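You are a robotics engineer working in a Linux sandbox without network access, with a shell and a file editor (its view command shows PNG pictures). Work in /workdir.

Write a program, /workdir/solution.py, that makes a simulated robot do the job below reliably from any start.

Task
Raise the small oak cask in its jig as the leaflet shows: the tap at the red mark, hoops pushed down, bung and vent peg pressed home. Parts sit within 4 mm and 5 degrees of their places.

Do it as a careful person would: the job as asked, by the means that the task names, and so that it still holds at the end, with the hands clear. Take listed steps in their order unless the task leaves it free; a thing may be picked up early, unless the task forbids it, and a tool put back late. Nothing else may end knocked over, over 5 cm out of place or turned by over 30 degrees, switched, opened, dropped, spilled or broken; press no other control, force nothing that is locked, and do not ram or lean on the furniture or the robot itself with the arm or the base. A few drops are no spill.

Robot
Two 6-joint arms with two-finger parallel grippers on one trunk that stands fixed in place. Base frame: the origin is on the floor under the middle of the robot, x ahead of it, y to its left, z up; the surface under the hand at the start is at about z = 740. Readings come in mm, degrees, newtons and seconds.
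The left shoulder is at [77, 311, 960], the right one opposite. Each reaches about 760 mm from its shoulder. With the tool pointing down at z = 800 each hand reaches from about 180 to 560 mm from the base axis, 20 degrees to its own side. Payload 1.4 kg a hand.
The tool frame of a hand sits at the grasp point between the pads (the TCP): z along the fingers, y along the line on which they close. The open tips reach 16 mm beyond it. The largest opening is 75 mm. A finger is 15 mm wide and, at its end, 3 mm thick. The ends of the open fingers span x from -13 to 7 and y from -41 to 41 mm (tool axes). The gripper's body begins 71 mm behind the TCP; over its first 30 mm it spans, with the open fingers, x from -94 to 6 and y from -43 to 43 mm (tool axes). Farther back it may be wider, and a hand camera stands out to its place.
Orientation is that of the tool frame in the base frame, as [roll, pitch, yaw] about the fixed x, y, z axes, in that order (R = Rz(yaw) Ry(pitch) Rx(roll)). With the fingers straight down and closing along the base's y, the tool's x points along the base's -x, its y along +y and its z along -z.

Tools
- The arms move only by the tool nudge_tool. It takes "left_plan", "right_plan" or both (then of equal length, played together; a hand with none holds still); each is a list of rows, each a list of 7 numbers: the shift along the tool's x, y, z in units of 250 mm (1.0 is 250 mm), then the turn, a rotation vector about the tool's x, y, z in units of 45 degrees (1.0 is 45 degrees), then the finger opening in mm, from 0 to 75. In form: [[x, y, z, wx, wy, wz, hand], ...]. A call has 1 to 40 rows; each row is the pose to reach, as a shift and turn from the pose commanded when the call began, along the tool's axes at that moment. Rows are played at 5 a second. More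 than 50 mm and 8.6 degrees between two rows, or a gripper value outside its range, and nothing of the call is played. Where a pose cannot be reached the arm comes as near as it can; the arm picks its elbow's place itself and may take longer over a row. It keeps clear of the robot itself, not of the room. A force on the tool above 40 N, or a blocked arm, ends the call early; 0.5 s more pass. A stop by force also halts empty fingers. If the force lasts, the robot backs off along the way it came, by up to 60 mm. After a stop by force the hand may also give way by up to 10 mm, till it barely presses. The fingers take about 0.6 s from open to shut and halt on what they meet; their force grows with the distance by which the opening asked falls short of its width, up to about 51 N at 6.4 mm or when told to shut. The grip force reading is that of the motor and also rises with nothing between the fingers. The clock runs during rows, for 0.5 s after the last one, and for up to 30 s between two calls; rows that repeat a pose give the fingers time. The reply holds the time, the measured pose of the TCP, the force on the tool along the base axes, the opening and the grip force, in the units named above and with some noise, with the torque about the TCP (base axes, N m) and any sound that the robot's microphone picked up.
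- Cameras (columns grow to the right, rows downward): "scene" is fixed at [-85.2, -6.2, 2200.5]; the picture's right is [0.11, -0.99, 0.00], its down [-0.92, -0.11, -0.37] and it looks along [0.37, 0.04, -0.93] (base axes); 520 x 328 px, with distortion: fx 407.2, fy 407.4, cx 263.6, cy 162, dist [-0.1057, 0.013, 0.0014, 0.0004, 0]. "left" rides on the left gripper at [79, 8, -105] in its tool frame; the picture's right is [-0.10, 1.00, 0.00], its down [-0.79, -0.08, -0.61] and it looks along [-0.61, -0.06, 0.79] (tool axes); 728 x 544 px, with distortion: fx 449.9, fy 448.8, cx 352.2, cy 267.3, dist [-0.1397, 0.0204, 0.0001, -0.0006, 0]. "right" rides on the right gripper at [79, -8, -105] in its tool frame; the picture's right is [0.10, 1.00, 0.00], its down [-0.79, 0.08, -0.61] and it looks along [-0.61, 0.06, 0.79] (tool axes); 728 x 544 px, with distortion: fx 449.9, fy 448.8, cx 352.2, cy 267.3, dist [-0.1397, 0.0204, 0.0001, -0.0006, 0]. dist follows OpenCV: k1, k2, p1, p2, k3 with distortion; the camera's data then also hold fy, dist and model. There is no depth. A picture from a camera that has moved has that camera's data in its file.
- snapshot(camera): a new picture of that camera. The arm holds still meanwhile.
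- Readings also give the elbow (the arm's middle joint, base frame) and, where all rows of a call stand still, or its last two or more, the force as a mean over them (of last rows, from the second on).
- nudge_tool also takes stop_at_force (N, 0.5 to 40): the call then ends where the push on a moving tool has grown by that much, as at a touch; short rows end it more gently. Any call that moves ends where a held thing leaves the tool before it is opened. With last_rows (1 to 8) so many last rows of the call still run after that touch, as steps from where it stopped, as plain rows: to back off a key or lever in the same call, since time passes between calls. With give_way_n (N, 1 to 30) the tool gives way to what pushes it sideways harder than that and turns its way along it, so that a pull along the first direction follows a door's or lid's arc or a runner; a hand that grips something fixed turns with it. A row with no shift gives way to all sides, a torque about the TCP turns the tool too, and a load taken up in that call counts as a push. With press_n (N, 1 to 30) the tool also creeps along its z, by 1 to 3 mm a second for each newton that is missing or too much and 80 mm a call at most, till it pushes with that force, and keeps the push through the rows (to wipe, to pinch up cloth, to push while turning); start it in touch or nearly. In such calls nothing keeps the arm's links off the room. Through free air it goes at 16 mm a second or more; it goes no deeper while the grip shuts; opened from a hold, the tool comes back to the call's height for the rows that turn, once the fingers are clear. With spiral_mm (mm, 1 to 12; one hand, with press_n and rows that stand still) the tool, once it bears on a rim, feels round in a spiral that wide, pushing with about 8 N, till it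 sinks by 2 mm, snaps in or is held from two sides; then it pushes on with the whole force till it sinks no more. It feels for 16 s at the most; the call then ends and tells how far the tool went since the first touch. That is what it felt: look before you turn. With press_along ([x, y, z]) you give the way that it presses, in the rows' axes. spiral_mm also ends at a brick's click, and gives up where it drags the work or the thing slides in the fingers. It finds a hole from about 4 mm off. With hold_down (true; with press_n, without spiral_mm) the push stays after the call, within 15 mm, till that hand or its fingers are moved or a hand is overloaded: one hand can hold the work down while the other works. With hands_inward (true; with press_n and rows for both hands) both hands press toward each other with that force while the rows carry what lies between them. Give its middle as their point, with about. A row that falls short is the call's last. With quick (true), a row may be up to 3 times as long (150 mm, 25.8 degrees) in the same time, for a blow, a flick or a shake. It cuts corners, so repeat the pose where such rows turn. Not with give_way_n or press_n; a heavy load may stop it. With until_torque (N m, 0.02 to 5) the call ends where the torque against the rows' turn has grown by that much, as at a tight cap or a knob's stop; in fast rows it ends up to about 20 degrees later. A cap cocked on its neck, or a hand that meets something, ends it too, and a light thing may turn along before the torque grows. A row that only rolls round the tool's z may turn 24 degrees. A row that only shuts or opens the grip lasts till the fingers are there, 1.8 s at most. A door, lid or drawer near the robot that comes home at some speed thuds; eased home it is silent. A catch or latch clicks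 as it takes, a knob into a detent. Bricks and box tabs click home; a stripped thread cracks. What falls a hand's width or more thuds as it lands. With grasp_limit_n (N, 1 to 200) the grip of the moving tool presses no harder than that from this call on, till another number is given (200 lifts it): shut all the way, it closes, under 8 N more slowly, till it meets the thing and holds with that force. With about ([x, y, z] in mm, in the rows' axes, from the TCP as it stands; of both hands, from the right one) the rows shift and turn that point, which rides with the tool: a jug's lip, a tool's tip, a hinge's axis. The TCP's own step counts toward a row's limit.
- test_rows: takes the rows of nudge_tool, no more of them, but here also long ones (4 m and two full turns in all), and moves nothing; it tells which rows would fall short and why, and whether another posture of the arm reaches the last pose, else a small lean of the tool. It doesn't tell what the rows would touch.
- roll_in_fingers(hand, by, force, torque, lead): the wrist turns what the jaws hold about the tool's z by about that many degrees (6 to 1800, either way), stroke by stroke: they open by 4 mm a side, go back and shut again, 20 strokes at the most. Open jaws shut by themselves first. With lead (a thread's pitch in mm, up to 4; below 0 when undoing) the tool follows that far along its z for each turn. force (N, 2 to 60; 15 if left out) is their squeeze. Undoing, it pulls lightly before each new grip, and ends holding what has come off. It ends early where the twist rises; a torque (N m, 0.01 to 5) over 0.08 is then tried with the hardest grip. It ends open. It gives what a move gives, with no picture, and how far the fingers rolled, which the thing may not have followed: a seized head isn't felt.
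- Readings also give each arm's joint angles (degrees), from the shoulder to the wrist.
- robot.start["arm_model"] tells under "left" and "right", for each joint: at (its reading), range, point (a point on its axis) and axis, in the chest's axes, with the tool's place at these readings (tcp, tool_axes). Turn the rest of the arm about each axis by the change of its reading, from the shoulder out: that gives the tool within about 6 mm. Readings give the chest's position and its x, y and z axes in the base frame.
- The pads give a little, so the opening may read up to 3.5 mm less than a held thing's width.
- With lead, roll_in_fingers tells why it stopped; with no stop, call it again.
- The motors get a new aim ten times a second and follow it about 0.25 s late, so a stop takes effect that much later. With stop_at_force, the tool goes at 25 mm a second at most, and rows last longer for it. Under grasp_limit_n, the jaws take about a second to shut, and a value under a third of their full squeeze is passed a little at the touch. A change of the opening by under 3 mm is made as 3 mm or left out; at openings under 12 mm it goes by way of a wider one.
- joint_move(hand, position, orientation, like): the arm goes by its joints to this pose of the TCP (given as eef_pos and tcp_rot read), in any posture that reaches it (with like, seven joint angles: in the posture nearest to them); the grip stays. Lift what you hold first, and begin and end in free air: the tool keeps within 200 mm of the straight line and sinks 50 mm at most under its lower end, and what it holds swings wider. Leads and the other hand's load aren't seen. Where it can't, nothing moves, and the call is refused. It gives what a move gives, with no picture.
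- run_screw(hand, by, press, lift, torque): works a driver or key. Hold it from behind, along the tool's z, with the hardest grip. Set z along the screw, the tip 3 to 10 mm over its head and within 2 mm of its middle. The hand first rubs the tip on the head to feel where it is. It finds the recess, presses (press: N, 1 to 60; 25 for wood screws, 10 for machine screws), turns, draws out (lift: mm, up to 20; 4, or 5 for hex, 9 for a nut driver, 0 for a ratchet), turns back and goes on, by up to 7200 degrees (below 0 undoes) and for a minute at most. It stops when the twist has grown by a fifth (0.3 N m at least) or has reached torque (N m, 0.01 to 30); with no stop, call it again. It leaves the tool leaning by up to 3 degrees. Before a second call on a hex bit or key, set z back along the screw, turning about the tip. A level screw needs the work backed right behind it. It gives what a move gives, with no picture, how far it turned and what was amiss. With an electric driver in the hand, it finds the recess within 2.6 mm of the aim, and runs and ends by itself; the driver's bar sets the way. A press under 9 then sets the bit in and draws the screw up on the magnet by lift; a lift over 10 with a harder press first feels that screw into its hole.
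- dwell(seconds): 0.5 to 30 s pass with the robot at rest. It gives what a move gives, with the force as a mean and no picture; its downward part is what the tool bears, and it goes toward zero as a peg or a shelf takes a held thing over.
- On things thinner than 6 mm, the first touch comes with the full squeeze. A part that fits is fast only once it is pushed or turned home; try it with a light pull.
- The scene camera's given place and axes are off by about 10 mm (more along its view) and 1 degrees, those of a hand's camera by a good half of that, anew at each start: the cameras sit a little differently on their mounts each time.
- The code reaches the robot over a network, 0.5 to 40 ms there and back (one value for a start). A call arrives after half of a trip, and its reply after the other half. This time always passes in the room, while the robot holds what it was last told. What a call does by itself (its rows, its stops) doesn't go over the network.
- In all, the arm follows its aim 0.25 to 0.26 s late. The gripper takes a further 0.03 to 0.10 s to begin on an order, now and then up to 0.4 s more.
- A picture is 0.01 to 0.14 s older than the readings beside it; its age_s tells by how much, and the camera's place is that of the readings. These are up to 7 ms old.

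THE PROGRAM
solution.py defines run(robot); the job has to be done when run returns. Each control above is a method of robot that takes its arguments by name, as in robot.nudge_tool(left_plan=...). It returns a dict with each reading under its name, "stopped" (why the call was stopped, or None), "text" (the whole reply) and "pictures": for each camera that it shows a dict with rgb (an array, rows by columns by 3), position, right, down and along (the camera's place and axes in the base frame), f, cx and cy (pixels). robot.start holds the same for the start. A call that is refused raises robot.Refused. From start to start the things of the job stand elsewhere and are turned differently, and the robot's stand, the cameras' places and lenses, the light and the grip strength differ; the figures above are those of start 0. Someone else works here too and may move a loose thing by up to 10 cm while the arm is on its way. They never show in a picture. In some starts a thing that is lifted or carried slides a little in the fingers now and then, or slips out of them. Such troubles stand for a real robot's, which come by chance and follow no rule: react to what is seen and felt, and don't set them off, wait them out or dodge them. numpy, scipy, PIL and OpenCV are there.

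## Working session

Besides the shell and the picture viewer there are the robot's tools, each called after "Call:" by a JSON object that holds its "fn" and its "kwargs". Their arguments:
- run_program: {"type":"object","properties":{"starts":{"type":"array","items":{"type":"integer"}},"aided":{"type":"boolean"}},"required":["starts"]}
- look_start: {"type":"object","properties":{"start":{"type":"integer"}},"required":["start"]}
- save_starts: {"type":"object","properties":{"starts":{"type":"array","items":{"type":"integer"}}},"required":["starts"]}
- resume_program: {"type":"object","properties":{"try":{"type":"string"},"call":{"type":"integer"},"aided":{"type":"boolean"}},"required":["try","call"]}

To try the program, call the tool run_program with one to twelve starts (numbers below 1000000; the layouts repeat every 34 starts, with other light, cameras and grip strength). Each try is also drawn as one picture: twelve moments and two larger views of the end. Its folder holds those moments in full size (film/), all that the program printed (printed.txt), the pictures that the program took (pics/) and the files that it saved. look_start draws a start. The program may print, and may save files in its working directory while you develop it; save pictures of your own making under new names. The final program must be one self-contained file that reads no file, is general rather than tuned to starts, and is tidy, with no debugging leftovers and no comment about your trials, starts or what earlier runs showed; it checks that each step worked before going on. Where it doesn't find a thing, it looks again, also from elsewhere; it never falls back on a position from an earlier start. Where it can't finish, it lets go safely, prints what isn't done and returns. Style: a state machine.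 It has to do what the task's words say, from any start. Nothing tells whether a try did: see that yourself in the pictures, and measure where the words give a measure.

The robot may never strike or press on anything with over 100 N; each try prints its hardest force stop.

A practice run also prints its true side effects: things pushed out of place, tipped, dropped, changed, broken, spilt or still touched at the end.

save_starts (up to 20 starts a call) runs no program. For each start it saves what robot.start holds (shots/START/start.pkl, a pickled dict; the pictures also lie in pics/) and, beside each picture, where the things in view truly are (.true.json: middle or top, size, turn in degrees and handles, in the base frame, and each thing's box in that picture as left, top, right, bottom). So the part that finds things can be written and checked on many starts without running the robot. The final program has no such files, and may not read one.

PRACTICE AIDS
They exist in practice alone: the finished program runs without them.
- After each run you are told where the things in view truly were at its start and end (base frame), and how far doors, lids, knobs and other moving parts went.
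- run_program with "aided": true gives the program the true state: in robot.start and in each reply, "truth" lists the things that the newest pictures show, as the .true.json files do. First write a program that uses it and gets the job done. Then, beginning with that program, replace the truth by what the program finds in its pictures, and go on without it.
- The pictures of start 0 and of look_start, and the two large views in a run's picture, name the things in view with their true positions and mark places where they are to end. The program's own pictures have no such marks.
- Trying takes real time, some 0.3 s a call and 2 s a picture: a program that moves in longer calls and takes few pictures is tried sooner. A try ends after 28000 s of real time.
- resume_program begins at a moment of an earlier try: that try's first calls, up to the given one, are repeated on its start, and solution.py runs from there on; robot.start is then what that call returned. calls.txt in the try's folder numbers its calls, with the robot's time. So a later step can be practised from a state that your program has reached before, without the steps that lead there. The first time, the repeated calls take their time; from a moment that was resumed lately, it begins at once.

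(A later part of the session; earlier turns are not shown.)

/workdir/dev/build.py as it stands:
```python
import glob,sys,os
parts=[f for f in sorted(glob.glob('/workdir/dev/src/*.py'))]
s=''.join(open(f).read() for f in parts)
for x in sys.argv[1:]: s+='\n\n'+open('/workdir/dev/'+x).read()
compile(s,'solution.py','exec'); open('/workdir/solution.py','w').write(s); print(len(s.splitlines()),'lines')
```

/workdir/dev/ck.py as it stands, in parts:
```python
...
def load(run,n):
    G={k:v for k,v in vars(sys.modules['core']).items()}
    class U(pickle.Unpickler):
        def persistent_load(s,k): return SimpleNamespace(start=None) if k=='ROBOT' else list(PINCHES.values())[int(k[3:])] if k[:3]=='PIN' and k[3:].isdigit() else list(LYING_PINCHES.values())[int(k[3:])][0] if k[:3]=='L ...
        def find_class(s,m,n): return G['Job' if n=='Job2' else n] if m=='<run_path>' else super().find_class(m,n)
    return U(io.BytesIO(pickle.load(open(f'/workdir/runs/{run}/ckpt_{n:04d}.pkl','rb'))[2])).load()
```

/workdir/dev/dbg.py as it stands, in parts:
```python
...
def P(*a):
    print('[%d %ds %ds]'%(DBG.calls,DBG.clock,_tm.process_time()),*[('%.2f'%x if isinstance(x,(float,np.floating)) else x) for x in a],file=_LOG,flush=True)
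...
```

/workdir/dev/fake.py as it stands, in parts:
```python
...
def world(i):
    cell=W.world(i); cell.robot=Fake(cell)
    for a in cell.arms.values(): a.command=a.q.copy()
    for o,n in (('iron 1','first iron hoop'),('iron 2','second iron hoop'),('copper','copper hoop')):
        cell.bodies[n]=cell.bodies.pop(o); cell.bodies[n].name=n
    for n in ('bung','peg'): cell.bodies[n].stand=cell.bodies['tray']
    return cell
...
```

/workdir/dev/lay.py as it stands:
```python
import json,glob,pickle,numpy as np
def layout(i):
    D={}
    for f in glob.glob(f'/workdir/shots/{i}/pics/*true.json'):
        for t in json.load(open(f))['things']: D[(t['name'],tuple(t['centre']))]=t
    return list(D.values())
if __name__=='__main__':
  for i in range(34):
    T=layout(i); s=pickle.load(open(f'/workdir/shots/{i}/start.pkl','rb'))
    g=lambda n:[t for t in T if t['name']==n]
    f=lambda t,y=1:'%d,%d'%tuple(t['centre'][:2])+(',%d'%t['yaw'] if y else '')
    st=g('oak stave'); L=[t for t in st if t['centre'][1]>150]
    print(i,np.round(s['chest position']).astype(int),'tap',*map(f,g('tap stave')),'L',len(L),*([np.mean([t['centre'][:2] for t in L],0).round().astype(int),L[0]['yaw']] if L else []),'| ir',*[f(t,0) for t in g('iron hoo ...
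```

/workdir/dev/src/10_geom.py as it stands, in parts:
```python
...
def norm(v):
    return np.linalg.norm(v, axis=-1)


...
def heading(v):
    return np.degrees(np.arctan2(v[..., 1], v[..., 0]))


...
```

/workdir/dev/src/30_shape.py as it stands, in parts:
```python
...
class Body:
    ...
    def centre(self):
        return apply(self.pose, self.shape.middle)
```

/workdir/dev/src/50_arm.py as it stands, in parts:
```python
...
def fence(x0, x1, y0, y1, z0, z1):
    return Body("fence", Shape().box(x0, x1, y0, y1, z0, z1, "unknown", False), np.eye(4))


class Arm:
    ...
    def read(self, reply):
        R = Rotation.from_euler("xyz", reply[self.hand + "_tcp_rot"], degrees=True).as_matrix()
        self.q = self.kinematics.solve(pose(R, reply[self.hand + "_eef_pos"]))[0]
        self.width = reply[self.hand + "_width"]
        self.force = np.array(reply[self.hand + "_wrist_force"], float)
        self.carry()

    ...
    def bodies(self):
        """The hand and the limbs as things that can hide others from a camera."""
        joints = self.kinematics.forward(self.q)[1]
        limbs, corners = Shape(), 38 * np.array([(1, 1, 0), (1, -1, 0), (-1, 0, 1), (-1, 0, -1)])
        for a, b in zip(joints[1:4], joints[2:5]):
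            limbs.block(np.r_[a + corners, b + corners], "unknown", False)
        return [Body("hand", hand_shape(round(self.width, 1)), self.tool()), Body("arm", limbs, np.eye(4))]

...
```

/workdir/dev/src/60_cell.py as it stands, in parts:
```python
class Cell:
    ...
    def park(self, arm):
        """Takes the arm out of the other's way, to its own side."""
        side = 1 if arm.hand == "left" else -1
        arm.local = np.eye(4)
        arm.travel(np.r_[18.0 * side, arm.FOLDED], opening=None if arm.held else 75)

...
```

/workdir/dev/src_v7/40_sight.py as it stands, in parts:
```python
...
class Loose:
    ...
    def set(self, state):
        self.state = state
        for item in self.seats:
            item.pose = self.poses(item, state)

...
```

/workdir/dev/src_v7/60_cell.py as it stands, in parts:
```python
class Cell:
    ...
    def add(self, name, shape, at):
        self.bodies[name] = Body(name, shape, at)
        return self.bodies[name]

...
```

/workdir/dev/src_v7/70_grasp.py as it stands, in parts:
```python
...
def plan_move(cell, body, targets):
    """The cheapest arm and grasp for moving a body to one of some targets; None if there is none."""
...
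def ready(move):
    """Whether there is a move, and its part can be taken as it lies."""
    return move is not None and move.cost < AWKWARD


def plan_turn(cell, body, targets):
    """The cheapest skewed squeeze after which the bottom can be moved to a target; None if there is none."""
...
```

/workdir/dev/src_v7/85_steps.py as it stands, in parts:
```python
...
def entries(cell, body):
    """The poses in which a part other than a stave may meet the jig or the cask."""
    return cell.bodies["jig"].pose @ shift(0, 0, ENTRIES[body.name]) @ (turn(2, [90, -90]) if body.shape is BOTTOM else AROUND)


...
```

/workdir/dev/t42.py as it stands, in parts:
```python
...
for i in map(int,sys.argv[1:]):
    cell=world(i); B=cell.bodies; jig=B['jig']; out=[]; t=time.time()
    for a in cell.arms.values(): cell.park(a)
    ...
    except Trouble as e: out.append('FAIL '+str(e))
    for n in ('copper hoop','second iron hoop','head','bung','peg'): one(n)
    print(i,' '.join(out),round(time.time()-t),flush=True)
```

```bash
cd /workdir/dev; cat t38.py; python t38.py 2>&1 | head -70; ls ../runs/049*; cat probe*.py 2>/dev/null | head -70
```

```text
from off import *
import re
from scipy.optimize import differential_evolution
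D=pickle.load(open('../runs/049_start0/probe.pkl','rb'))
cell=Cell(SimpleNamespace(start=pickle.load(open('/workdir/shots/0/start.pkl','rb'))))
bad=[];good=[];abad=[];agood=[]
for tag,hand,Q,qo,t in D:
    m=re.search(r"\(row (\d+): the arm would meet (the robot's body|the other arm)",t); arm=cell.arms[hand]
    if 'short' in t and not m: continue
    k=int(m[1])-1 if m else 40
    if tag=='body':
        if m: bad.append((hand,(Q[k]+Q[k-1])/2))
        good+=[(hand,q) for q in Q[max(k-4,0):k]]
    else:
        if m and 'other' in m[2]: abad.append(((Q[k]+Q[k-1])/2,qo))
        agood+=[(q,qo) for q in Q[max(k-4,0):k]]
bad+=[('right',np.array([54.41,29.49,125.68,-19.2,11.03,10.1])),('left',np.array([-46.45,27.02,115.46,33.63,34.92,-8.]))]
S=lambda L:np.array([cell.arms[h].spheres(q)[0] for h,q in L]); PB,PG=S(bad),S(good); rad=cell.arms['left'].spheres(good[0][1])[1]
keep=(rad>11)|(np.arange(len(rad))%3==0); PB,PG,rad=PB[:,keep],PG[:,keep],rad[keep]
def gap(P,v):
    out=[]
    for x,y,z0,z1 in ((v[0],600,0,v[1]),(v[2],v[3],0,1700),(v[4],v[5],v[6],v[7])):
        d=np.stack([P[...,0]-x,np.abs(P[...,1])-y,np.maximum(z0-P[...,2],P[...,2]-z1)],-1)
        out.append((norm(np.maximum(d,0))+np.minimum(d.max(-1),0)-rad).min(-1))
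    return np.min(out,0)
f=lambda v: 12*np.maximum(gap(PB,v),0).sum()+np.maximum(-gap(PG,v),0).sum()

for v in ([135,905,70,135,0,0,0,0],[168,900,95,160,0,0,0,0],[168,880,95,160,120,340,0,990],[170,870,100,150,135,340,0,940],[170,890,90,165,110,340,0,1000]): print(v,np.sort(gap(PB,v))[-8:].round(),np.percentile(gap(PG,v),[2,10,25,50]).round())
L,R=cell.arms['left'],cell.arms['right']
abad+=[(np.array([25.68,32.92,60.08,56.84,-42.92,-99.91]),np.array([-32.69,26.83,64.83,84.7,-9.7,106.93]))]
rows=[]
for q,qo in abad:
    a,b=L.spheres(qo),R.spheres(q); d=cdist(a[0],b[0])-a[1][:,None]-b[1]; i,j=np.unravel_index(d.argmin(),d.shape)
    rows.append((round(d.min()),apply(inv(L.tool(qo)),a[0][i]).round(),apply(inv(R.tool(q)),b[0][j]).round()))
rows.sort(key=lambda r:-r[0]); [print(*r) for r in rows[:22]]; print([r[0] for r in rows[22:]])
[135, 905, 70, 135, 0, 0, 0, 0] [28. 28. 29. 31. 33. 33. 40. 70.] [-46. -10.   8.  29.]
[168, 900, 95, 160, 0, 0, 0, 0] [-5. -4. -2. -1. -0.  0.  7. 60.] [-65. -35. -20.  -2.]
[168, 880, 95, 160, 120, 340, 0, 990] [-6. -5. -3. -2. -1.  0.  1.  7.] [-67. -35. -21.  -2.]
[170, 870, 100, 150, 135, 340, 0, 940] [-4. -3. -3. -2. -2. -1.  5. 35.] [-62. -35. -18.   0.]
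[170, 890, 90, 165, 110, 340, 0, 1000] [-8. -7. -5. -4. -4. -2. -2.  5.] [-68. -34. -19.  -3.]
58 [ -85.   -0. -166.] [  82.    0. -109.]
54 [-83.  32. -75.] [-83.  32. -75.]
47 [ -85.   -0. -166.] [  82.    0. -109.]
46 [ -85.   -0. -166.] [-68.  49. -58.]
44 [ -85.   -0. -166.] [ 5. 40.  4.]
43 [-68.  49. -58.] [ 6. 39. 15.]
42 [ -85.   -0. -166.] [-68.  49. -58.]
42 [  15.   13. -208.] [-68.  49. -58.]
42 [  15.   13. -208.] [ -45.    0. -166.]
41 [ -85.   -0. -166.] [  82.   -0. -109.]
35 [  15.   13. -208.] [ -45.   -0. -166.]
30 [ -85.   -0. -166.] [  82.    0. -109.]
24 [  15.   13. -208.] [  82.    0. -109.]
19 [  15.   13. -208.] [-83.  32. -75.]
14 [ -85.    0. -166.] [-55.  49. -58.]
11 [ -85.   -0. -166.] [-68.  49. -58.]
9 [-30. -49. -58.] [  82.    0. -109.]
9 [  15.   13. -208.] [ -85.    0. -166.]
8 [ -5. -32. -75.] [  82.    0. -109.]
6 [  15.   13. -208.] [ -85.    0. -166.]
5 [-83.  32. -75.] [ -85.    0. -166.]
4 [-83. -32. -75.] [-49. -48. -45.]
[4, 4, 1, 1, -1, -5, -6, -8, -8, -9, -9, -10, -11, -11, -12, -12, -14, -15, -15, -16, -17, -17, -17, -18, -22, -22, -24, -24, -26, -27, -28, -28, -28, -29, -30, -31, -31, -32, -40, -42, -45, -45, -48]
calls.txt
film
film.png
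pics
printed.txt
probe.pkl
solution.py
import pickle as _pk
def run(robot):
    cell=Cell(robot); rng=np.random.default_rng(1); out=[]
    def probe(arm,goal,tag):
        Q=np.linspace(arm.command,goal,41)[1:]
        ways=untwist(inv(arm.kinematics.tool(arm.command))@arm.kinematics.tool(Q))/np.repeat([250,45],3)
        try: r=robot.test_rows(**{arm.hand+'_plan':np.c_[ways,np.full(40,75.)].tolist()}); t=r['text'] if isinstance(r,dict) else str(r)
        except Exception as e: t='REFUSED '+str(e)
        out.append((tag,arm.hand,Q,cell.other(arm).command.copy(),t))
    def sample(arm,lo,hi,n):
        T=shift(*rng.uniform(lo,hi,(4000,3)).T)@turn(2,rng.uniform(-180,180,4000))@turn(1,rng.uniform(0,75,4000))@turn(2,rng.uniform(-180,180,4000))@DOWN
        q,room=arm.kinematics.solve(T); return q[room>4][:n]
    try:
        with cell.wary():
            for arm in cell.arms.values(): cell.park(arm)
            for arm in cell.arms.values():
                for q in sample(arm,(120,-200,760),(330,200,950),70): probe(arm,q,'body')
            L,R=cell.arms['left'],cell.arms['right']
            for q in sample(L,(450,60,985),(560,150,1010),6):
                try: L.travel(q)
                except Trouble as e: print(e); continue
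                c=L.tool()[:3,3]
                for g in sample(R,c+[-60,-120,-20],c+[60,0,120],25): probe(R,g,'arm')
            cell.park(L)
    finally:
        _pk.dump(out,open('probe.pkl','wb')); print(len(out)); print(out[0][-1][:600])
```

```bash
cd /workdir/dev; cat > t43.py <<'E'
exec(open('t38.py').read().split('for v in')[0])
# for each bad posture: the sphere nearest to a generic body, with position
def per(P,v):
    out=[]
    for x,y,z0,z1 in ((v[0],600,0,v[1]),(v[2],v[3],0,1700),(v[4],v[5],v[6],v[7])):
        d=np.stack([P[...,0]-x,np.abs(P[...,1])-y,np.maximum(z0-P[...,2],P[...,2]-z1)],-1)
        out.append(norm(np.maximum(d,0))+np.minimum(d.max(-1),0)-rad)
    return np.array(out)
G=per(PB,[168,880,95,160,120,340,0,990])
rows=[]
for i in range(len(PB)):
    b,k=np.unravel_index(G[:,i].argmin(),G[:,i].shape); rows.append((b,G[b,i,k].round(),PB[i,k].round(),rad[k]))
for r in sorted(rows,key=lambda r:(r[0],-r[1])): print(*r)
print(len(PG))
for n in (4,6,8,17,21,27):
    import fake; c=fake.world(n); print(n,{k:b.centre()[:2].round() for k,b in c.bodies.items() if b.centre()[0]<330 and 'stave' not in k})
E
python t43.py
```

```text
0 7.0 [202. -83. 778.] 27.0
0 1.0 [181.   7. 860.] 11.85
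0 0.0 [184. -69. 868.] 16.0
0 -1.0 [ 174. -185.  869.] 7.6571138211382115
0 -2.0 [176. 148. 870.] 10.188461538461539
0 -3.0 [ 175. -179.  831.] 10.188461538461539
0 -5.0 [175. -74. 844.] 11.85
0 -6.0 [174. 124. 873.] 11.85
0 -6.0 [189.  -5. 856.] 27.0
0 -7.0 [162. -32. 862.] 1.3
0 -7.0 [ 165. -136.  885.] 11.85
0 -9.0 [160. -72. 831.] 1.3
0 -9.0 [161. -33. 838.] 1.3
0 -10.0 [141.  57. 871.] 1.4605555555555556
0 -10.0 [163.  64. 878.] 7.6571138211382115
0 -13.0 [ 182. -102.  835.] 27.0
0 -13.0 [160.  -1. 870.] 4.901016260162601
0 -21.0 [174. 253. 797.] 27.0
0 -31.0 [147. 122. 876.] 27.0
0 -31.0 [147. 140. 876.] 27.0
0 -33.0 [153. 118. 874.] 27.0
0 -37.0 [154.  71. 870.] 27.0
0 -41.0 [ 154. -151.  861.] 27.0
1 -7.0 [ 130.  178. 1144.] 46.0
1 -11.0 [ 130. -162. 1165.] 46.0
1 -14.0 [ 120.  180. 1198.] 46.0
1 -14.0 [ 120. -179. 1181.] 46.0
1 -17.0 [ 123.  167. 1192.] 46.0
1 -17.0 [ 117.  179. 1114.] 46.0
1 -18.0 [ 115.  180. 1095.] 46.0
1 -19.0 [ 119. -170. 1194.] 46.0
1 -22.0 [ 117.  169. 1154.] 46.0
1 -24.0 [ 117. -153. 1131.] 46.0
1 -24.0 [ 117. -164. 1081.] 46.0
1 -27.0 [ 111.  171. 1145.] 46.0
1 -28.0 [ 107.  173. 1092.] 46.0
1 -33.0 [ 105. -169. 1173.] 46.0
1 -35.0 [ 106. -144. 1063.] 46.0
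1 -38.0 [ 102.  165. 1087.] 46.0
1 -40.0 [ 101. -148. 1190.] 46.0
1 -62.0 [  79.  141. 1130.] 46.0
1 -105.0 [  32.   75. 1014.] 42.0
2 -14.0 [133.  50. 958.] 27.0
2 -15.0 [ 113.  258. 1002.] 27.0
2 -21.0 [126. -35. 983.] 27.0
2 -28.0 [ 108. -131.  963.] 16.0
2 -30.0 [117.  18. 911.] 27.0
2 -30.0 [117. -25. 980.] 27.0
2 -39.0 [108. -49. 967.] 27.0
2 -40.0 [122. -11. 963.] 42.0
2 -49.0 [ 98. 152. 874.] 27.0
2 -49.0 [113. -30. 916.] 42.0
2 -52.0 [  82. -188.  965.] 27.0
2 -59.0 [  57. -194.  958.] 27.0
2 -68.0 [ 79. -34. 930.] 27.0
544
4 {}
6 {}
8 {}
17 {}
21 {}
27 {}
```

```bash
cd /workdir/dev; cat > t44.py <<'E'
from fake import *
for i in (4,6,8,17,21,27):
    cell=world(i); B=cell.bodies; jig=B['jig']
    print(i,{k:b.centre()[:2].round() for k,b in B.items() if 'stave' not in k})
    for a in cell.arms.values(): cell.park(a)
    F=cell.fences
    for name,fs in (('old',F[:2]+[fence(-300, 135, -600, 600, 0, 905), fence(-300, 70, -135, 135, 0, 1700)]),('f1',F[:3]),('f2',F[:2]+F[3:4]),('f3',F[:2]+F[4:5])):
        cell.fences=fs; b=B['bottom']; m=plan_move(cell,b,entries(cell,b)); tm=None if ready(m) else plan_turn(cell,b,entries(cell,b))
        m2=plan_move(cell,B['bung'],entries(cell,B['bung']))
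        print('  ',name,m and round(m.cost),tm and round(tm.cost),m2 and round(m2.cost))
E
python t44.py; cat world.py
```

```text
4 {'jig': array([525., 135.]), 'bottom': array([711.,  91.]), 'head': array([578., -63.]), 'tray': array([ 452., -382.]), 'bung': array([ 427., -378.]), 'peg': array([ 476., -385.]), 'rack 1': array([ 460., -156.]), 'rack 2': array([418., 405.]), 'first iron hoop': array([668., 310.]), 'second iron hoop': array([571., 543.]), 'copper hoop': array([ 648., -214.])}
   old 61 None 4
   f1 61 None 4
   f2 61 None 4
   f3 61 None 4
6 {'jig': array([538.,  88.]), 'bottom': array([687.,  49.]), 'head': array([680., -96.]), 'tray': array([ 545., -424.]), 'bung': array([ 521., -414.]), 'peg': array([ 567., -433.]), 'rack 1': array([ 423., -149.]), 'rack 2': array([400., 347.]), 'first iron hoop': array([671., 297.]), 'second iron hoop': array([647., 472.]), 'copper hoop': array([ 761., -291.])}
   old 61 None 3
   f1 61 None 3
   f2 61 None 3
   f3 61 None 3
8 {'jig': array([590.,  77.]), 'bottom': array([742.,  24.]), 'head': array([ 724., -130.]), 'tray': array([ 481., -417.]), 'bung': array([ 459., -405.]), 'peg': array([ 502., -429.]), 'rack 1': array([ 461., -212.]), 'rack 2': array([476., 339.]), 'first iron hoop': array([691., 303.]), 'second iron hoop': array([773., 503.]), 'copper hoop': array([ 748., -306.])}
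   old 65 None 4
   f1 65 None 4
   f2 65 None 4
   f3 65 None 4
17 {'jig': array([534., 158.]), 'bottom': array([695., 138.]), 'head': array([572., -70.]), 'tray': array([ 496., -299.]), 'bung': array([ 471., -304.]), 'peg': array([ 520., -295.]), 'rack 1': array([407., -63.]), 'rack 2': array([409., 417.]), 'first iron hoop': array([630., 367.]), 'second iron hoop': array([686., 549.]), 'copper hoop': array([ 734., -255.])}
   old 61 15 4
   f1 61 15 4
   f2 61 15 4
   f3 61 15 4
21 {'jig': array([547., 167.]), 'bottom': array([704.,  79.]), 'head': array([617., -67.]), 'tray': array([ 452., -341.]), 'bung': array([ 428., -350.]), 'peg': array([ 475., -333.]), 'rack 1': array([ 436., -136.]), 'rack 2': array([448., 378.]), 'first iron hoop': array([641., 329.]), 'second iron hoop': array([659., 551.]), 'copper hoop': array([ 655., -221.])}
   old 61 None 61
   f1 61 None 61
   f2 61 None 61
   f3 61 None 61
27 {'jig': array([541., 125.]), 'bottom': array([694.,  46.]), 'head': array([681., -96.]), 'tray': array([ 557., -344.]), 'bung': array([ 532., -338.]), 'peg': array([ 580., -349.]), 'rack 1': array([ 438., -194.]), 'rack 2': array([470., 311.]), 'first iron hoop': array([657., 291.]), 'second iron hoop': array([665., 479.]), 'copper hoop': array([ 747., -260.])}
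   old 61 None 4
   f1 61 None 4
   f2 61 None 4
   f3 61 None 4
from core import *
from lay import layout
JIGS=pickle.load(open('/workdir/dev/jigs.pkl','rb'))
def world(i):
    T=layout(i); cell=Cell(SimpleNamespace(start=pickle.load(open(f'/workdir/shots/{i}/start.pkl','rb'))))
    g=lambda n:[t for t in T if t['name']==n]
    j=JIGS[i][:2] if i not in (3,12) else (485,85)
    cell.add('jig',JIG,on_table(*j)); pass
    for k,t in enumerate(sorted(g('iron hoop'),key=lambda t:t['centre'][1])): cell.add('iron %d'%(k+1),IRON,on_table(*t['centre'][:2]))
    for n,m,s in (('copper','copper hoop',COPPER),('bottom','cask bottom',BOTTOM),('head','cask head',HEAD)):
        t=g(m)[0]; cell.add(n,s,on_table(*t['centre'][:2],t['yaw']))
    t=g('rubber bung')[0]; tr=cell.add('tray',TRAY,on_table(*t['centre'][:2],t['yaw']+90,7)@inv(TRAY_SEATS['bung']))
    cell.add('bung',BUNG,tr.pose@TRAY_SEATS['bung']); cell.add('peg',PEG,tr.pose@TRAY_SEATS['peg'])
    L=[t for t in g('oak stave') if t['centre'][1]>150]; R=[t for t in g('oak stave') if t['centre'][1]<150]
    for n,S in (('rack 1',R),('rack 2',L)):
        yaw=S[0]['yaw']; c=np.mean([t['centre'][:2] for t in S],0)
        at=on_table(*c,yaw)@shift(-26*(5-len(S)),-1,0); cell.add(n,RACK,at)
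        for k in range(5): cell.add(f'{n} stave {k}',TAP_STAVE if (n,k)==('rack 1',0) else STAVE,at@SOCKETS[k]).stand=cell.bodies[n]
    cell.leaflet.pose=on_table(max(740,j[0]+250),0)@turn(1,12); cell.leaflet.shape=Shape().box(0,200,j[1]-230,j[1]+200,-20,330,'unknown',False)
    for a in cell.arms.values(): a.q=np.array([18.0*(1 if a.hand=='left' else -1),-25,112,55,0,0])
    return cell
def lean(G): return np.degrees(np.arctan2(-G[2,0]*-1,-G[2,2]))
if __name__=='__main__':
  for i in range(34):
    cell=world(i); J=cell.bodies['jig'].pose; B=cell.bodies; out=[]; t=time.time()
    def go(n,targets):
        m=plan_move(cell,B[n],PINCHES[B[n].shape],targets)
        out.append('%s:%s'%(n,'--' if m is None else '%s%d(%.1f)'%(m.arm.hand[0],lean(m.grasp).round(),m.cost))); B[n].pose=targets[0]
    go('iron 1',J@shift(0,0,14)@AROUND); go('bottom',J@shift(0,0,28)@turn(2,[90,-90]))
    for k,s in enumerate(cell.staves()): s.pose=J@shift(0,0,14)@turn(2,36*k)
    go('copper',J@shift(0,0,162)@AROUND); B['copper'].pose=J@shift(0,0,104)
    go('iron 2',J@shift(0,0,160)@AROUND); B['iron 2'].pose=J@shift(0,0,144)
    go('head',J@shift(0,0,155)@AROUND); go('bung',J@shift(0,0,163)@AROUND); go('peg',J@shift(0,0,178)@AROUND)
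    print(i,' '.join(out),round(time.time()-t,1))
```

```bash
cd /workdir/runs; ls -d */ | tr '\n' ' '; grep -l "shoved to" */log.txt */printed.txt 2>/dev/null; grep -h "shoved to" */log.txt | cut -c1-150
```

```text
002_start1/ 004_start0/ 005_start0/ 006_start0/ 007_start0/ 007_start4/ 008_start0/ 008_start1/ 008_start2/ 009_start0/ 009_start1/ 010_start0/ 011_start0/ 012_start1/ 013_start8/ 014_start0/ 014_start1/ 015_start0/ 015_start1/ 016_start0/ 016_start2/ 016_start5/ 017_start0/ 017_start2/ 017_start5/ 018_start0/ 019_start0/ 019_start14/ 019_start5/ 019_start9/ 020_start9/ 021_start9/ 022_start0/ 022_start1/ 022_start13/ 022_start14/ 022_start2/ 022_start5/ 022_start9/ 023_start0/ 024_start0/ 024_start1/ 024_start13/ 024_start14/ 024_start2/ 024_start9/ 025_start14/ 026_start14/ 027_start14/ 028_start14/ 029_start9/ 030_start14/ 031_start14/ 032_start14/ 033_start14/ 034_start14/ 035_start14/ 036_start14/ 037_start14/ 038_start14/ 039_start14/ 040_start14/ 041_start4/ 042_start4/ 043_start4/ 044_start4/ 045_start13/ 045_start6/ 045_start9/ 046_start0/ 046_start5/ 047_start0/ 047_start5/ 048_start34/ 048_start41/ 048_start47/ 048_start55/ 049_start0/ 043_start4/log.txt
044_start4/log.txt
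045_start13/log.txt
045_start6/log.txt
045_start9/log.txt
046_start0/log.txt
046_start5/log.txt
048_start34/log.txt
048_start55/log.txt
[100 224s 1s]   shoved to [708.3 130.6 750.7] ('cask bottom', array([12.,  2.,  0.]), -91.0, 0)
[131 311s 9s]   shoved to [709.2 203.8 751.9] ('cask bottom', array([26., -8., -1.]), -95.0, 0)
[162 398s 17s]   shoved to [712.3 263.6 752.6] ('cask bottom', array([ 8.,  2., -2.]), -102.0, 0)
[194 487s 25s]   shoved to [686.3 328.3 752.7] ('cask bottom', array([  9., -16.,  -2.]), -110.0, 0)
[326 807s 62s]   shoved to [241.4  76.6 780.4] ('tap stave', array([-11., -38., -28.]), -44.0, 110)
[351 859s 24s]   shoved to [268.9  56.4 750.1] ('tap stave', array([-39., -17.,   2.]), -44.0, 110)
[406 1024s 68s]   shoved to [262.8  56.5 757. ] ('tap stave', array([-26., -48.,  -1.]), -52.0, 90)
[1134 2387s 156s]   shoved to [287.2  79.3 758.1] None
[97 225s 17s]   shoved to [710.1 131.1 750.8] ('cask bottom', array([-4., -1.,  0.]), -94.0, 0)
[807 1775s 124s]   shoved to [ 690.8 -289.7  748. ] ('copper hoop', array([-9., -7.,  0.]), -67.0, 0)
[1050 2256s 145s]   shoved to [ 529.6 -252.5  745.9] None
[433 915s 81s]   shoved to [360.4 472.3 758.5] ('oak stave', array([-18., -13.,  -3.]), -100.0, 101)
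[463 1005s 99s]   shoved to [320.  537.2 756.7] ('oak stave', array([ -6., -30.,  -9.]), -72.0, 91)
[491 1082s 116s]   shoved to [317.9 554.8 750.9] ('oak stave', array([ -1., -20.,  -3.]), -78.0, 91)
[519 1164s 137s]   shoved to [329.  582.6 750. ] ('oak stave', array([ -7., -24.,  -2.]), -88.0, 91)
[547 1240s 158s]   shoved to [347.2 601.6 749.9] ('oak stave', array([-15., -33.,  -2.]), -103.0, 91)
[576 1320s 179s]   shoved to [343.6 617.7 751.5] ('oak stave', array([  2., -10.,  -4.]), -117.0, 91)
[604 1398s 198s]   shoved to [365.3 655.3 751.9] ('oak stave', array([ -4., -17.,  -4.]), -122.0, 91)
[574 1208s 97s]   shoved to [379.4 634.  751.7] ('oak stave', array([16., -9., -4.]), -178.0, 91)
[602 1294s 115s]   shoved to [363.6 667.2 750.8] ('oak stave', array([ 25., -30.,  -3.]), 165.0, 91)
[630 1371s 131s]   shoved to [358.2 679.8 754.2] ('oak stave', array([ 27., -40.,  -6.]), 159.0, 91)
[658 1448s 147s]   shoved to [354.8 682.8 754.1] ('oak stave', array([ 25., -39.,  -6.]), 145.0, 91)
[686 1529s 165s]   shoved to [416.9 647.6 754.4] ('oak stave', array([-31.,  -5.,  -6.]), 152.0, 91)
[714 1611s 183s]   shoved to [353.2 686.4 754.2] ('oak stave', array([ 23., -33.,  -6.]), 143.0, 91)
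[742 1691s 201s]   shoved to [344.7 695.8 754.4] ('oak stave', array([ 18., -29.,  -6.]), 139.0, 91)
[481 1042s 94s]   shoved to [650.2 -20.9 757.6] ('oak stave', array([-28.,  11.,  -4.]), -59.0, 95)
[97 232s 19s]   shoved to [680.8 159.4 750.6] ('cask bottom', array([20., -6.,  0.]), -102.0, 0)
[686 1464s 138s]   shoved to [ 388.4 -128.1  748.4] ('oak stave', array([-18., -93.,  73.]), -112.0, 2)
[715 1565s 161s]   shoved to [ 400.9 -169.1  747.3] ('oak stave', array([-86.,  15.,  74.]), -130.0, 2)
```

```bash
cd /workdir/dev; sed -i "s/    for n in ('copper hoop','second iron hoop','head','bung','peg'): one(n)/    for n in ('copper hoop','second iron hoop','head','bung','peg') if 'FAIL' not in out[-1] else (): one(n)/" t42.py; export OMP_NUM_THREADS=1 OPENBLAS_NUM_THREADS=1
(timeout 560 python t42.py 8 10 12 14 16 18 20 > /tmp/a.txt 2>&1 &) ; timeout 560 python t42.py 22 24 26 28 30 32; sleep 40; cat /tmp/a.txt
```

```text
22 fir:l3 turn bot:l3 r0 l3 r4 l5 l6 l7 r8 l3 r9 l2 l1 cop:r3W sec:l3W hea:r3W bun:r3W peg:r3W 33
24 fir:l3 turn bot:l4 l0 r4 r9 l8 l5 l7 l6 l3 l1 l2 cop:r3W sec:l3W hea:r3W bun:r3W peg:r3W 27
26 fir:l3 turn bot:l3 l0 l5 r4 l6 r3 l9 l8 l7 l2 l1 cop:r3W sec:l2W hea:l3W bun:r3W peg:r3W 29
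28 fir:l2 turn bot:l3 l0 l3 r4 l5 r9 l6 l8 l7 l3 l2 l1 cop:r3W sec:l3W hea:r3W bun:r3W peg:r3W 30
30 fir:l2 turn bot:l3 r0 l3 l5 r9 l6 r2 r4 l7 l3 l1 l2 r8 r9 cop:r3W sec:l2W hea:r4W bun:r3W peg:r3W 41
32 fir:l3 turn bot:r4 l0 r3 r4 r9 l8 l7 l5 l6 l1 l3 l2 cop:r3W sec:l3W hea:r3W bun:r3W peg:r3W 30
8 fir:l4 NOTURN NOT-READY:bottom65 l0 FAIL the staves cannot all be brought to their slots 4
10 fir:l2 turn bot:l3 l0 l5 r4 l6 r3 l9 l8 l7 l2 l1 cop:r3W sec:l2W hea:r3W bun:r3W peg:r3W 29
12 fir:l2 turn bot:l3 l0 r4 l5 l6 r3 r9 l8 l7 l1 l2 cop:r3W sec:l2W hea:r3W bun:r3W peg:r3W 27
14 fir:l3 turn bot:l3 l0 r3 l5 r4 l6 r9 l8 l7 l3 l2 l1 cop:r3W sec:l3W hea:r3W bun:r3W peg:r3W 25
16 fir:l3 turn bot:r4 l0 l3 r4 r9 l5 r9 l8 l6 l7 l3 l1 l2 cop:r3W sec:l4W hea:r3W bun:r3W peg:r3W 38
18 fir:l2 NOTURN NOT-READY:bottom61 l0 r3 l5 l2 r4 r9 l6 l7 l8 l3 l2 l1 cop:r3W sec:l2W hea:r3W bun:r3W peg:r3W 25
20 fir:l3 NOTURN NOT-READY:bottom61 l0 l6 l5 l6 l2 r4 r3 l7 l8 l2 r9 l1 cop:r3W sec:l3W hea:r3W bun:r3W peg:r3W 26
```

```bash
cd /workdir/dev; cat > t45.py <<'E'
from off import *
seen_=set()
for d in sorted(glob.glob('/workdir/runs/*/fits.pkl'))[::-1]:
    n=d.split('/')[-2]; s=int(n.split('start')[1])%34
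    if s in seen_: continue
    try:
        F=pickle.load(open(d,'rb'))[0]; J=[b for f in F[-30:] for b in f['B'] if b[0]=='jig']
        print(n,s,J[-1][3][:3,3].round(),round(heading(J[-1][3][:,0]),1),pickle.load(open('jigs.pkl','rb'))[s][:2]); seen_.add(s)
    except Exception as e: pass
E
python t45.py; sed -i "s/    cell=world(i); B=cell.bodies; jig=B\['jig'\]; out=\[\]; t=time.time()/    cell=world(i); B=cell.bodies; jig=B['jig']; out=[]; t=time.time(); jig.pose=on_table(490 if jig.pose[0,3]<525 else 540,90)/" t42.py; export OMP_NUM_THREADS=1 OPENBLAS_NUM_THREADS=1; (python t42.py 8 17 > /tmp/a.txt &) ; python t42.py 21 4; cat /tmp/a.txt
```

```text
048_start55 21 [527. 142. 740.] 0.2 (549.5, 167.0)
048_start47 13 [486.  89. 740.] 0.1 (480.5, 84.5)
048_start41 7 [491.  83. 740.] -0.2 (459.5, 95.0)
048_start34 0 [493.  87. 740.] -0.1 (506.0, 95.0)
047_start5 5 [477.  85. 740.] -0.3 (479.0, 65.0)
045_start9 9 [490. 101. 740.] 0.7 (507.5, 81.5)
045_start6 6 [547.  92. 740.] 0.1 (540.5, 87.5)
044_start4 4 [543. 134. 740.] -0.8 (527.3061981201172, 135.1366729736328)
040_start14 14 [489.  84. 740.] -0.3 (522.8434143066406, 59.07090759277344)
024_start2 2 [533.  73. 740.] -1.4 (533.7495422363281, 90.48123168945312)
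024_start1 1 [478.  88. 740.] -0.4 (483.5, 92.0)
21 fir:l3 NOTURN NOT-READY:bottom61 l0 l3 l5 l2 r4 l9 l6 l8 l7 l3 l2 l1 cop:r3W sec:l3W hea:r3W bun:r3W peg:r3W 29
4 fir:l3 NOTURN NOT-READY:bottom61 l0 l3 l5 l3 r4 r9 l6 l7 l8 l3 l1 l2 cop:r3W sec:l2W hea:l3W bun:r3W peg:r3W 32
8 fir:l4 NOTURN NOT-READY:bottom61 l0 r3 l5 r4 l6 r3 l9 l8 l7 l2 l1 cop:r5W NOT-READY:second iron hoop61 hea:r5W bun:r3W peg:r3W 28
17 fir:l3 turn bot:l3 l0 l6 l5 l2 r4 l9 l6 l7 l8 l1 l3 l2 cop:r4W sec:l3W hea:l3W bun:r3W peg:r3W 27
```

```bash
cd /workdir/runs; ls 013_start8 | head; head -c 1500 013_start8/printed.txt; ls ../shots/8 ../shots/8/pics; cd ../dev; python -c "
import pickle;J=pickle.load(open('jigs.pkl','rb'))
print([(i,round(float(J[i][0])),round(float(J[i][1]))) for i in range(34)])"; cat lay.py
```

```text
pics
../shots/8:
pics
start.pkl

../shots/8/pics:
000_left.json
000_left.png
000_left.true.json
000_right.json
000_right.png
000_right.true.json
000_scene.json
000_scene.png
000_scene.true.json
[(0, 506, 95), (1, 484, 92), (2, 534, 90), (3, 452, 19), (4, 527, 135), (5, 479, 65), (6, 540, 88), (7, 460, 95), (8, 593, 77), (9, 508, 82), (10, 473, 126), (11, 484, 68), (12, 455, 52), (13, 480, 84), (14, 523, 59), (15, 544, 56), (16, 488, 124), (17, 536, 158), (18, 546, 65), (19, 484, 98), (20, 533, 66), (21, 550, 167), (22, 473, 74), (23, 536, 92), (24, 463, 96), (25, 512, 72), (26, 478, 106), (27, 544, 125), (28, 503, 119), (29, 500, 86), (30, 509, 133), (31, 503, 88), (32, 479, 83), (33, 497, 113)]
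import json,glob,pickle,numpy as np
def layout(i):
    D={}
    for f in glob.glob(f'/workdir/shots/{i}/pics/*true.json'):
        for t in json.load(open(f))['things']: D[(t['name'],tuple(t['centre']))]=t
    return list(D.values())
if __name__=='__main__':
  for i in range(34):
    T=layout(i); s=pickle.load(open(f'/workdir/shots/{i}/start.pkl','rb'))
    g=lambda n:[t for t in T if t['name']==n]
    f=lambda t,y=1:'%d,%d'%tuple(t['centre'][:2])+(',%d'%t['yaw'] if y else '')
    st=g('oak stave'); L=[t for t in st if t['centre'][1]>150]
    print(i,np.round(s['chest position']).astype(int),'tap',*map(f,g('tap stave')),'L',len(L),*([np.mean([t['centre'][:2] for t in L],0).round().astype(int),L[0]['yaw']] if L else []),'| ir',*[f(t,0) for t in g('iron hoop')],'bo',*map(f,g('cask bottom')),'he',*[f(t,0) for t in g('cask head')],'cu',*[f(t,0) for t in g('copper hoop')],'bu',*map(f,g('rubber bung')),set(t['name'] for t in T)-{'tap stave','oak stave','iron hoop','cask bottom','cask head','copper hoop','rubber bung'} or '')head: cannot open '013_start8/printed.txt' for reading: No such file or directory
```

```bash
cd /workdir/runs; ls 013_start8/pics; cd ../dev; python lay.py | cut -c1-60 | head -34
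```

```text
000_left.json
000_left.png
000_right.json
000_right.png
000_scene.json
000_scene.png
0 [  0   0 960] tap 304,-11,-73 L 5 [416 405] -110.0 | ir 60
1 [  0   0 960] tap 343,-121,-69 L 5 [446 345] -94.0 | ir 58
2 [  0   0 960] tap 424,-76,-87 L 5 [420 321] -82.0 | ir 606
3 [  0   0 960] tap 322,-134,-63 L 5 [386 413] -103.0 | ir 6
4 [  0   0 960] tap 451,-51,-94 L 5 [414 405] -93.0 | ir 668
5 [  0   0 960] tap 394,-88,-104 L 5 [417 406] -115.0 | ir 6
6 [  0   0 960] tap 444,-46,-112 L 5 [396 347] -80.0 | ir 67
7 [  0   0 960] tap 382,-99,-109 L 5 [431 325] -92.0 | ir 59
8 [  0   0 960] tap 391,-133,-58 L 5 [472 340] -94.0 | ir 69
9 [  0   0 960] tap 472,-117,-102 L 5 [429 362] -95.0 | ir 6
10 [  0   0 960] tap 383,-104,-74 L 5 [415 326] -75.0 | ir 6
11 [  0   0 960] tap 413,-113,-89 L 5 [431 414] -117.0 | ir 
12 [  0   0 960] tap 386,-106,-84 L 5 [388 415] -107.0 | ir 
13 [  0   0 960] tap 313,-14,-68 L 5 [361 384] -64.0 | ir 62
14 [  0   0 960] tap 350,-60,-76 L 5 [440 387] -67.0 | ir 63
15 [  0   0 960] tap 395,-62,-87 L 5 [417 329] -84.0 | ir 67
16 [  0   0 960] tap 396,-45,-89 L 5 [427 338] -59.0 | ir 62
17 [  0   0 960] tap 389,41,-90 L 5 [406 419] -114.0 | ir 63
18 [  0   0 960] tap 383,-69,-85 L 5 [393 389] -92.0 | ir 59
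19 [  0   0 960] tap 358,-92,-83 L 5 [465 402] -106.0 | ir 6
20 [  0   0 960] tap 333,3,-60 L 5 [491 330] -117.0 | ir 686
21 [  0   0 960] tap 438,-30,-101 L 5 [444 379] -105.0 | ir 
22 [  0   0 960] tap 403,-57,-116 L 5 [423 419] -65.0 | ir 6
23 [  0   0 960] tap 410,-46,-63 L 5 [442 341] -93.0 | ir 61
24 [  0   0 960] tap 346,-48,-78 L 5 [482 376] -82.0 | ir 64
25 [  0   0 960] tap 395,-52,-70 L 5 [388 343] -86.0 | ir 62
26 [  0   0 960] tap 328,-103,-72 L 5 [435 363] -105.0 | ir 
27 [  0   0 960] tap 410,-93,-84 L 5 [466 313] -116.0 | ir 6
28 [  0   0 960] tap 393,-71,-116 L 5 [425 371] -99.0 | ir 6
29 [  0   0 960] tap 305,-101,-77 L 5 [473 348] -101.0 | ir 
30 [  0   0 960] tap 464,-60,-119 L 5 [407 345] -74.0 | ir 5
31 [  0   0 960] tap 438,-56,-89 L 5 [392 325] -63.0 | ir 63
32 [  0   0 960] tap 347,-50,-92 L 5 [441 402] -80.0 | ir 63
33 [  0   0 960] tap 372,-48,-99 L 5 [416 401] -58.0 | ir 62
```

```bash
cd /workdir/runs; for r in 047_start0 047_start5 048_start34 048_start41 048_start47 048_start55 045_start13 045_start6 045_start9; do echo $r $(stat -c '%y' $r/solution.py $r/log.txt $r/calls.txt | cut -c12-19) $(ls -t --time-style=full-iso -l $r/ckpt_* | awk '{print substr($7,1,8)}' | sed -n '1p;$p') $(wc -l < $r/calls.txt) $(ls $r/pics/*.png | wc -l); done
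```

```text
047_start0 14:41:22 15:30:35 00:00:00 15:30:09 14:43:07 922 184
047_start5 14:41:22 15:22:08 00:00:00 15:22:02 14:43:06 950 190
048_start34 16:14:13 16:48:13 00:00:00 16:48:08 16:16:06 808 164
048_start41 16:14:12 17:30:20 00:00:00 17:30:06 16:16:00 1197 243
048_start47 16:14:12 16:51:16 00:00:00 16:51:09 16:16:11 887 187
048_start55 16:14:13 17:00:10 00:00:00 16:43:36 16:16:12 1187 282
045_start13 09:50:12 10:50:19 00:00:00 10:50:18 09:52:21 1150 225
045_start6 09:50:13 11:03:39 00:00:00 10:59:42 09:52:24 1207 232
045_start9 09:50:12 11:00:35 00:00:00 10:53:10 09:52:19 1319 288
```

```bash
free -g; nproc; df -h /workdir | tail -1; du -sh /workdir/runs/048_start41; cd /workdir/dev; cp -r src src_v8; python build.py dbg.py job.py; cat st.sh
```

```text
               total        used        free      shared  buff/cache   available
Mem:               3           0           3           0           0           3
Swap:              0           0           0
2
/dev/vda        252G  4.7G   77G   6% /
139M	/workdir/runs/048_start41
2915 lines
#!/bin/bash
# st.sh run : troubles and states other than the plain ones
for r in "$@"; do echo == $r; grep -E "STATE|TROUBLE|END|thrust|REPLY|recognise|stand |shoved|laid|leans|hooking" /workdir/runs/$r/log.txt | grep -v -E "STATE (fetch|recover|survey|finish|press)" | sed -E 's/^\[([0-9]+) [0-9]+s [0-9]+s\] +/\1 /; s/(first|second) rack stave [0-9]/st/g; s/ +/ /g; s/\[ /[/g; s/ \]/]/g; s/array//g' | cut -c1-170; done
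```

```bash
(timeout 50000 /workdir/dev/mem.sh > /tmp/mem.txt 2>&1 &); sleep 2; cat /tmp/mem.txt; head -c 600 /workdir/runs/024_start1/printed.txt
```

```text
18:21:21 3633 0.32
CRASH Lost('the first iron hoop is not where it was')
```

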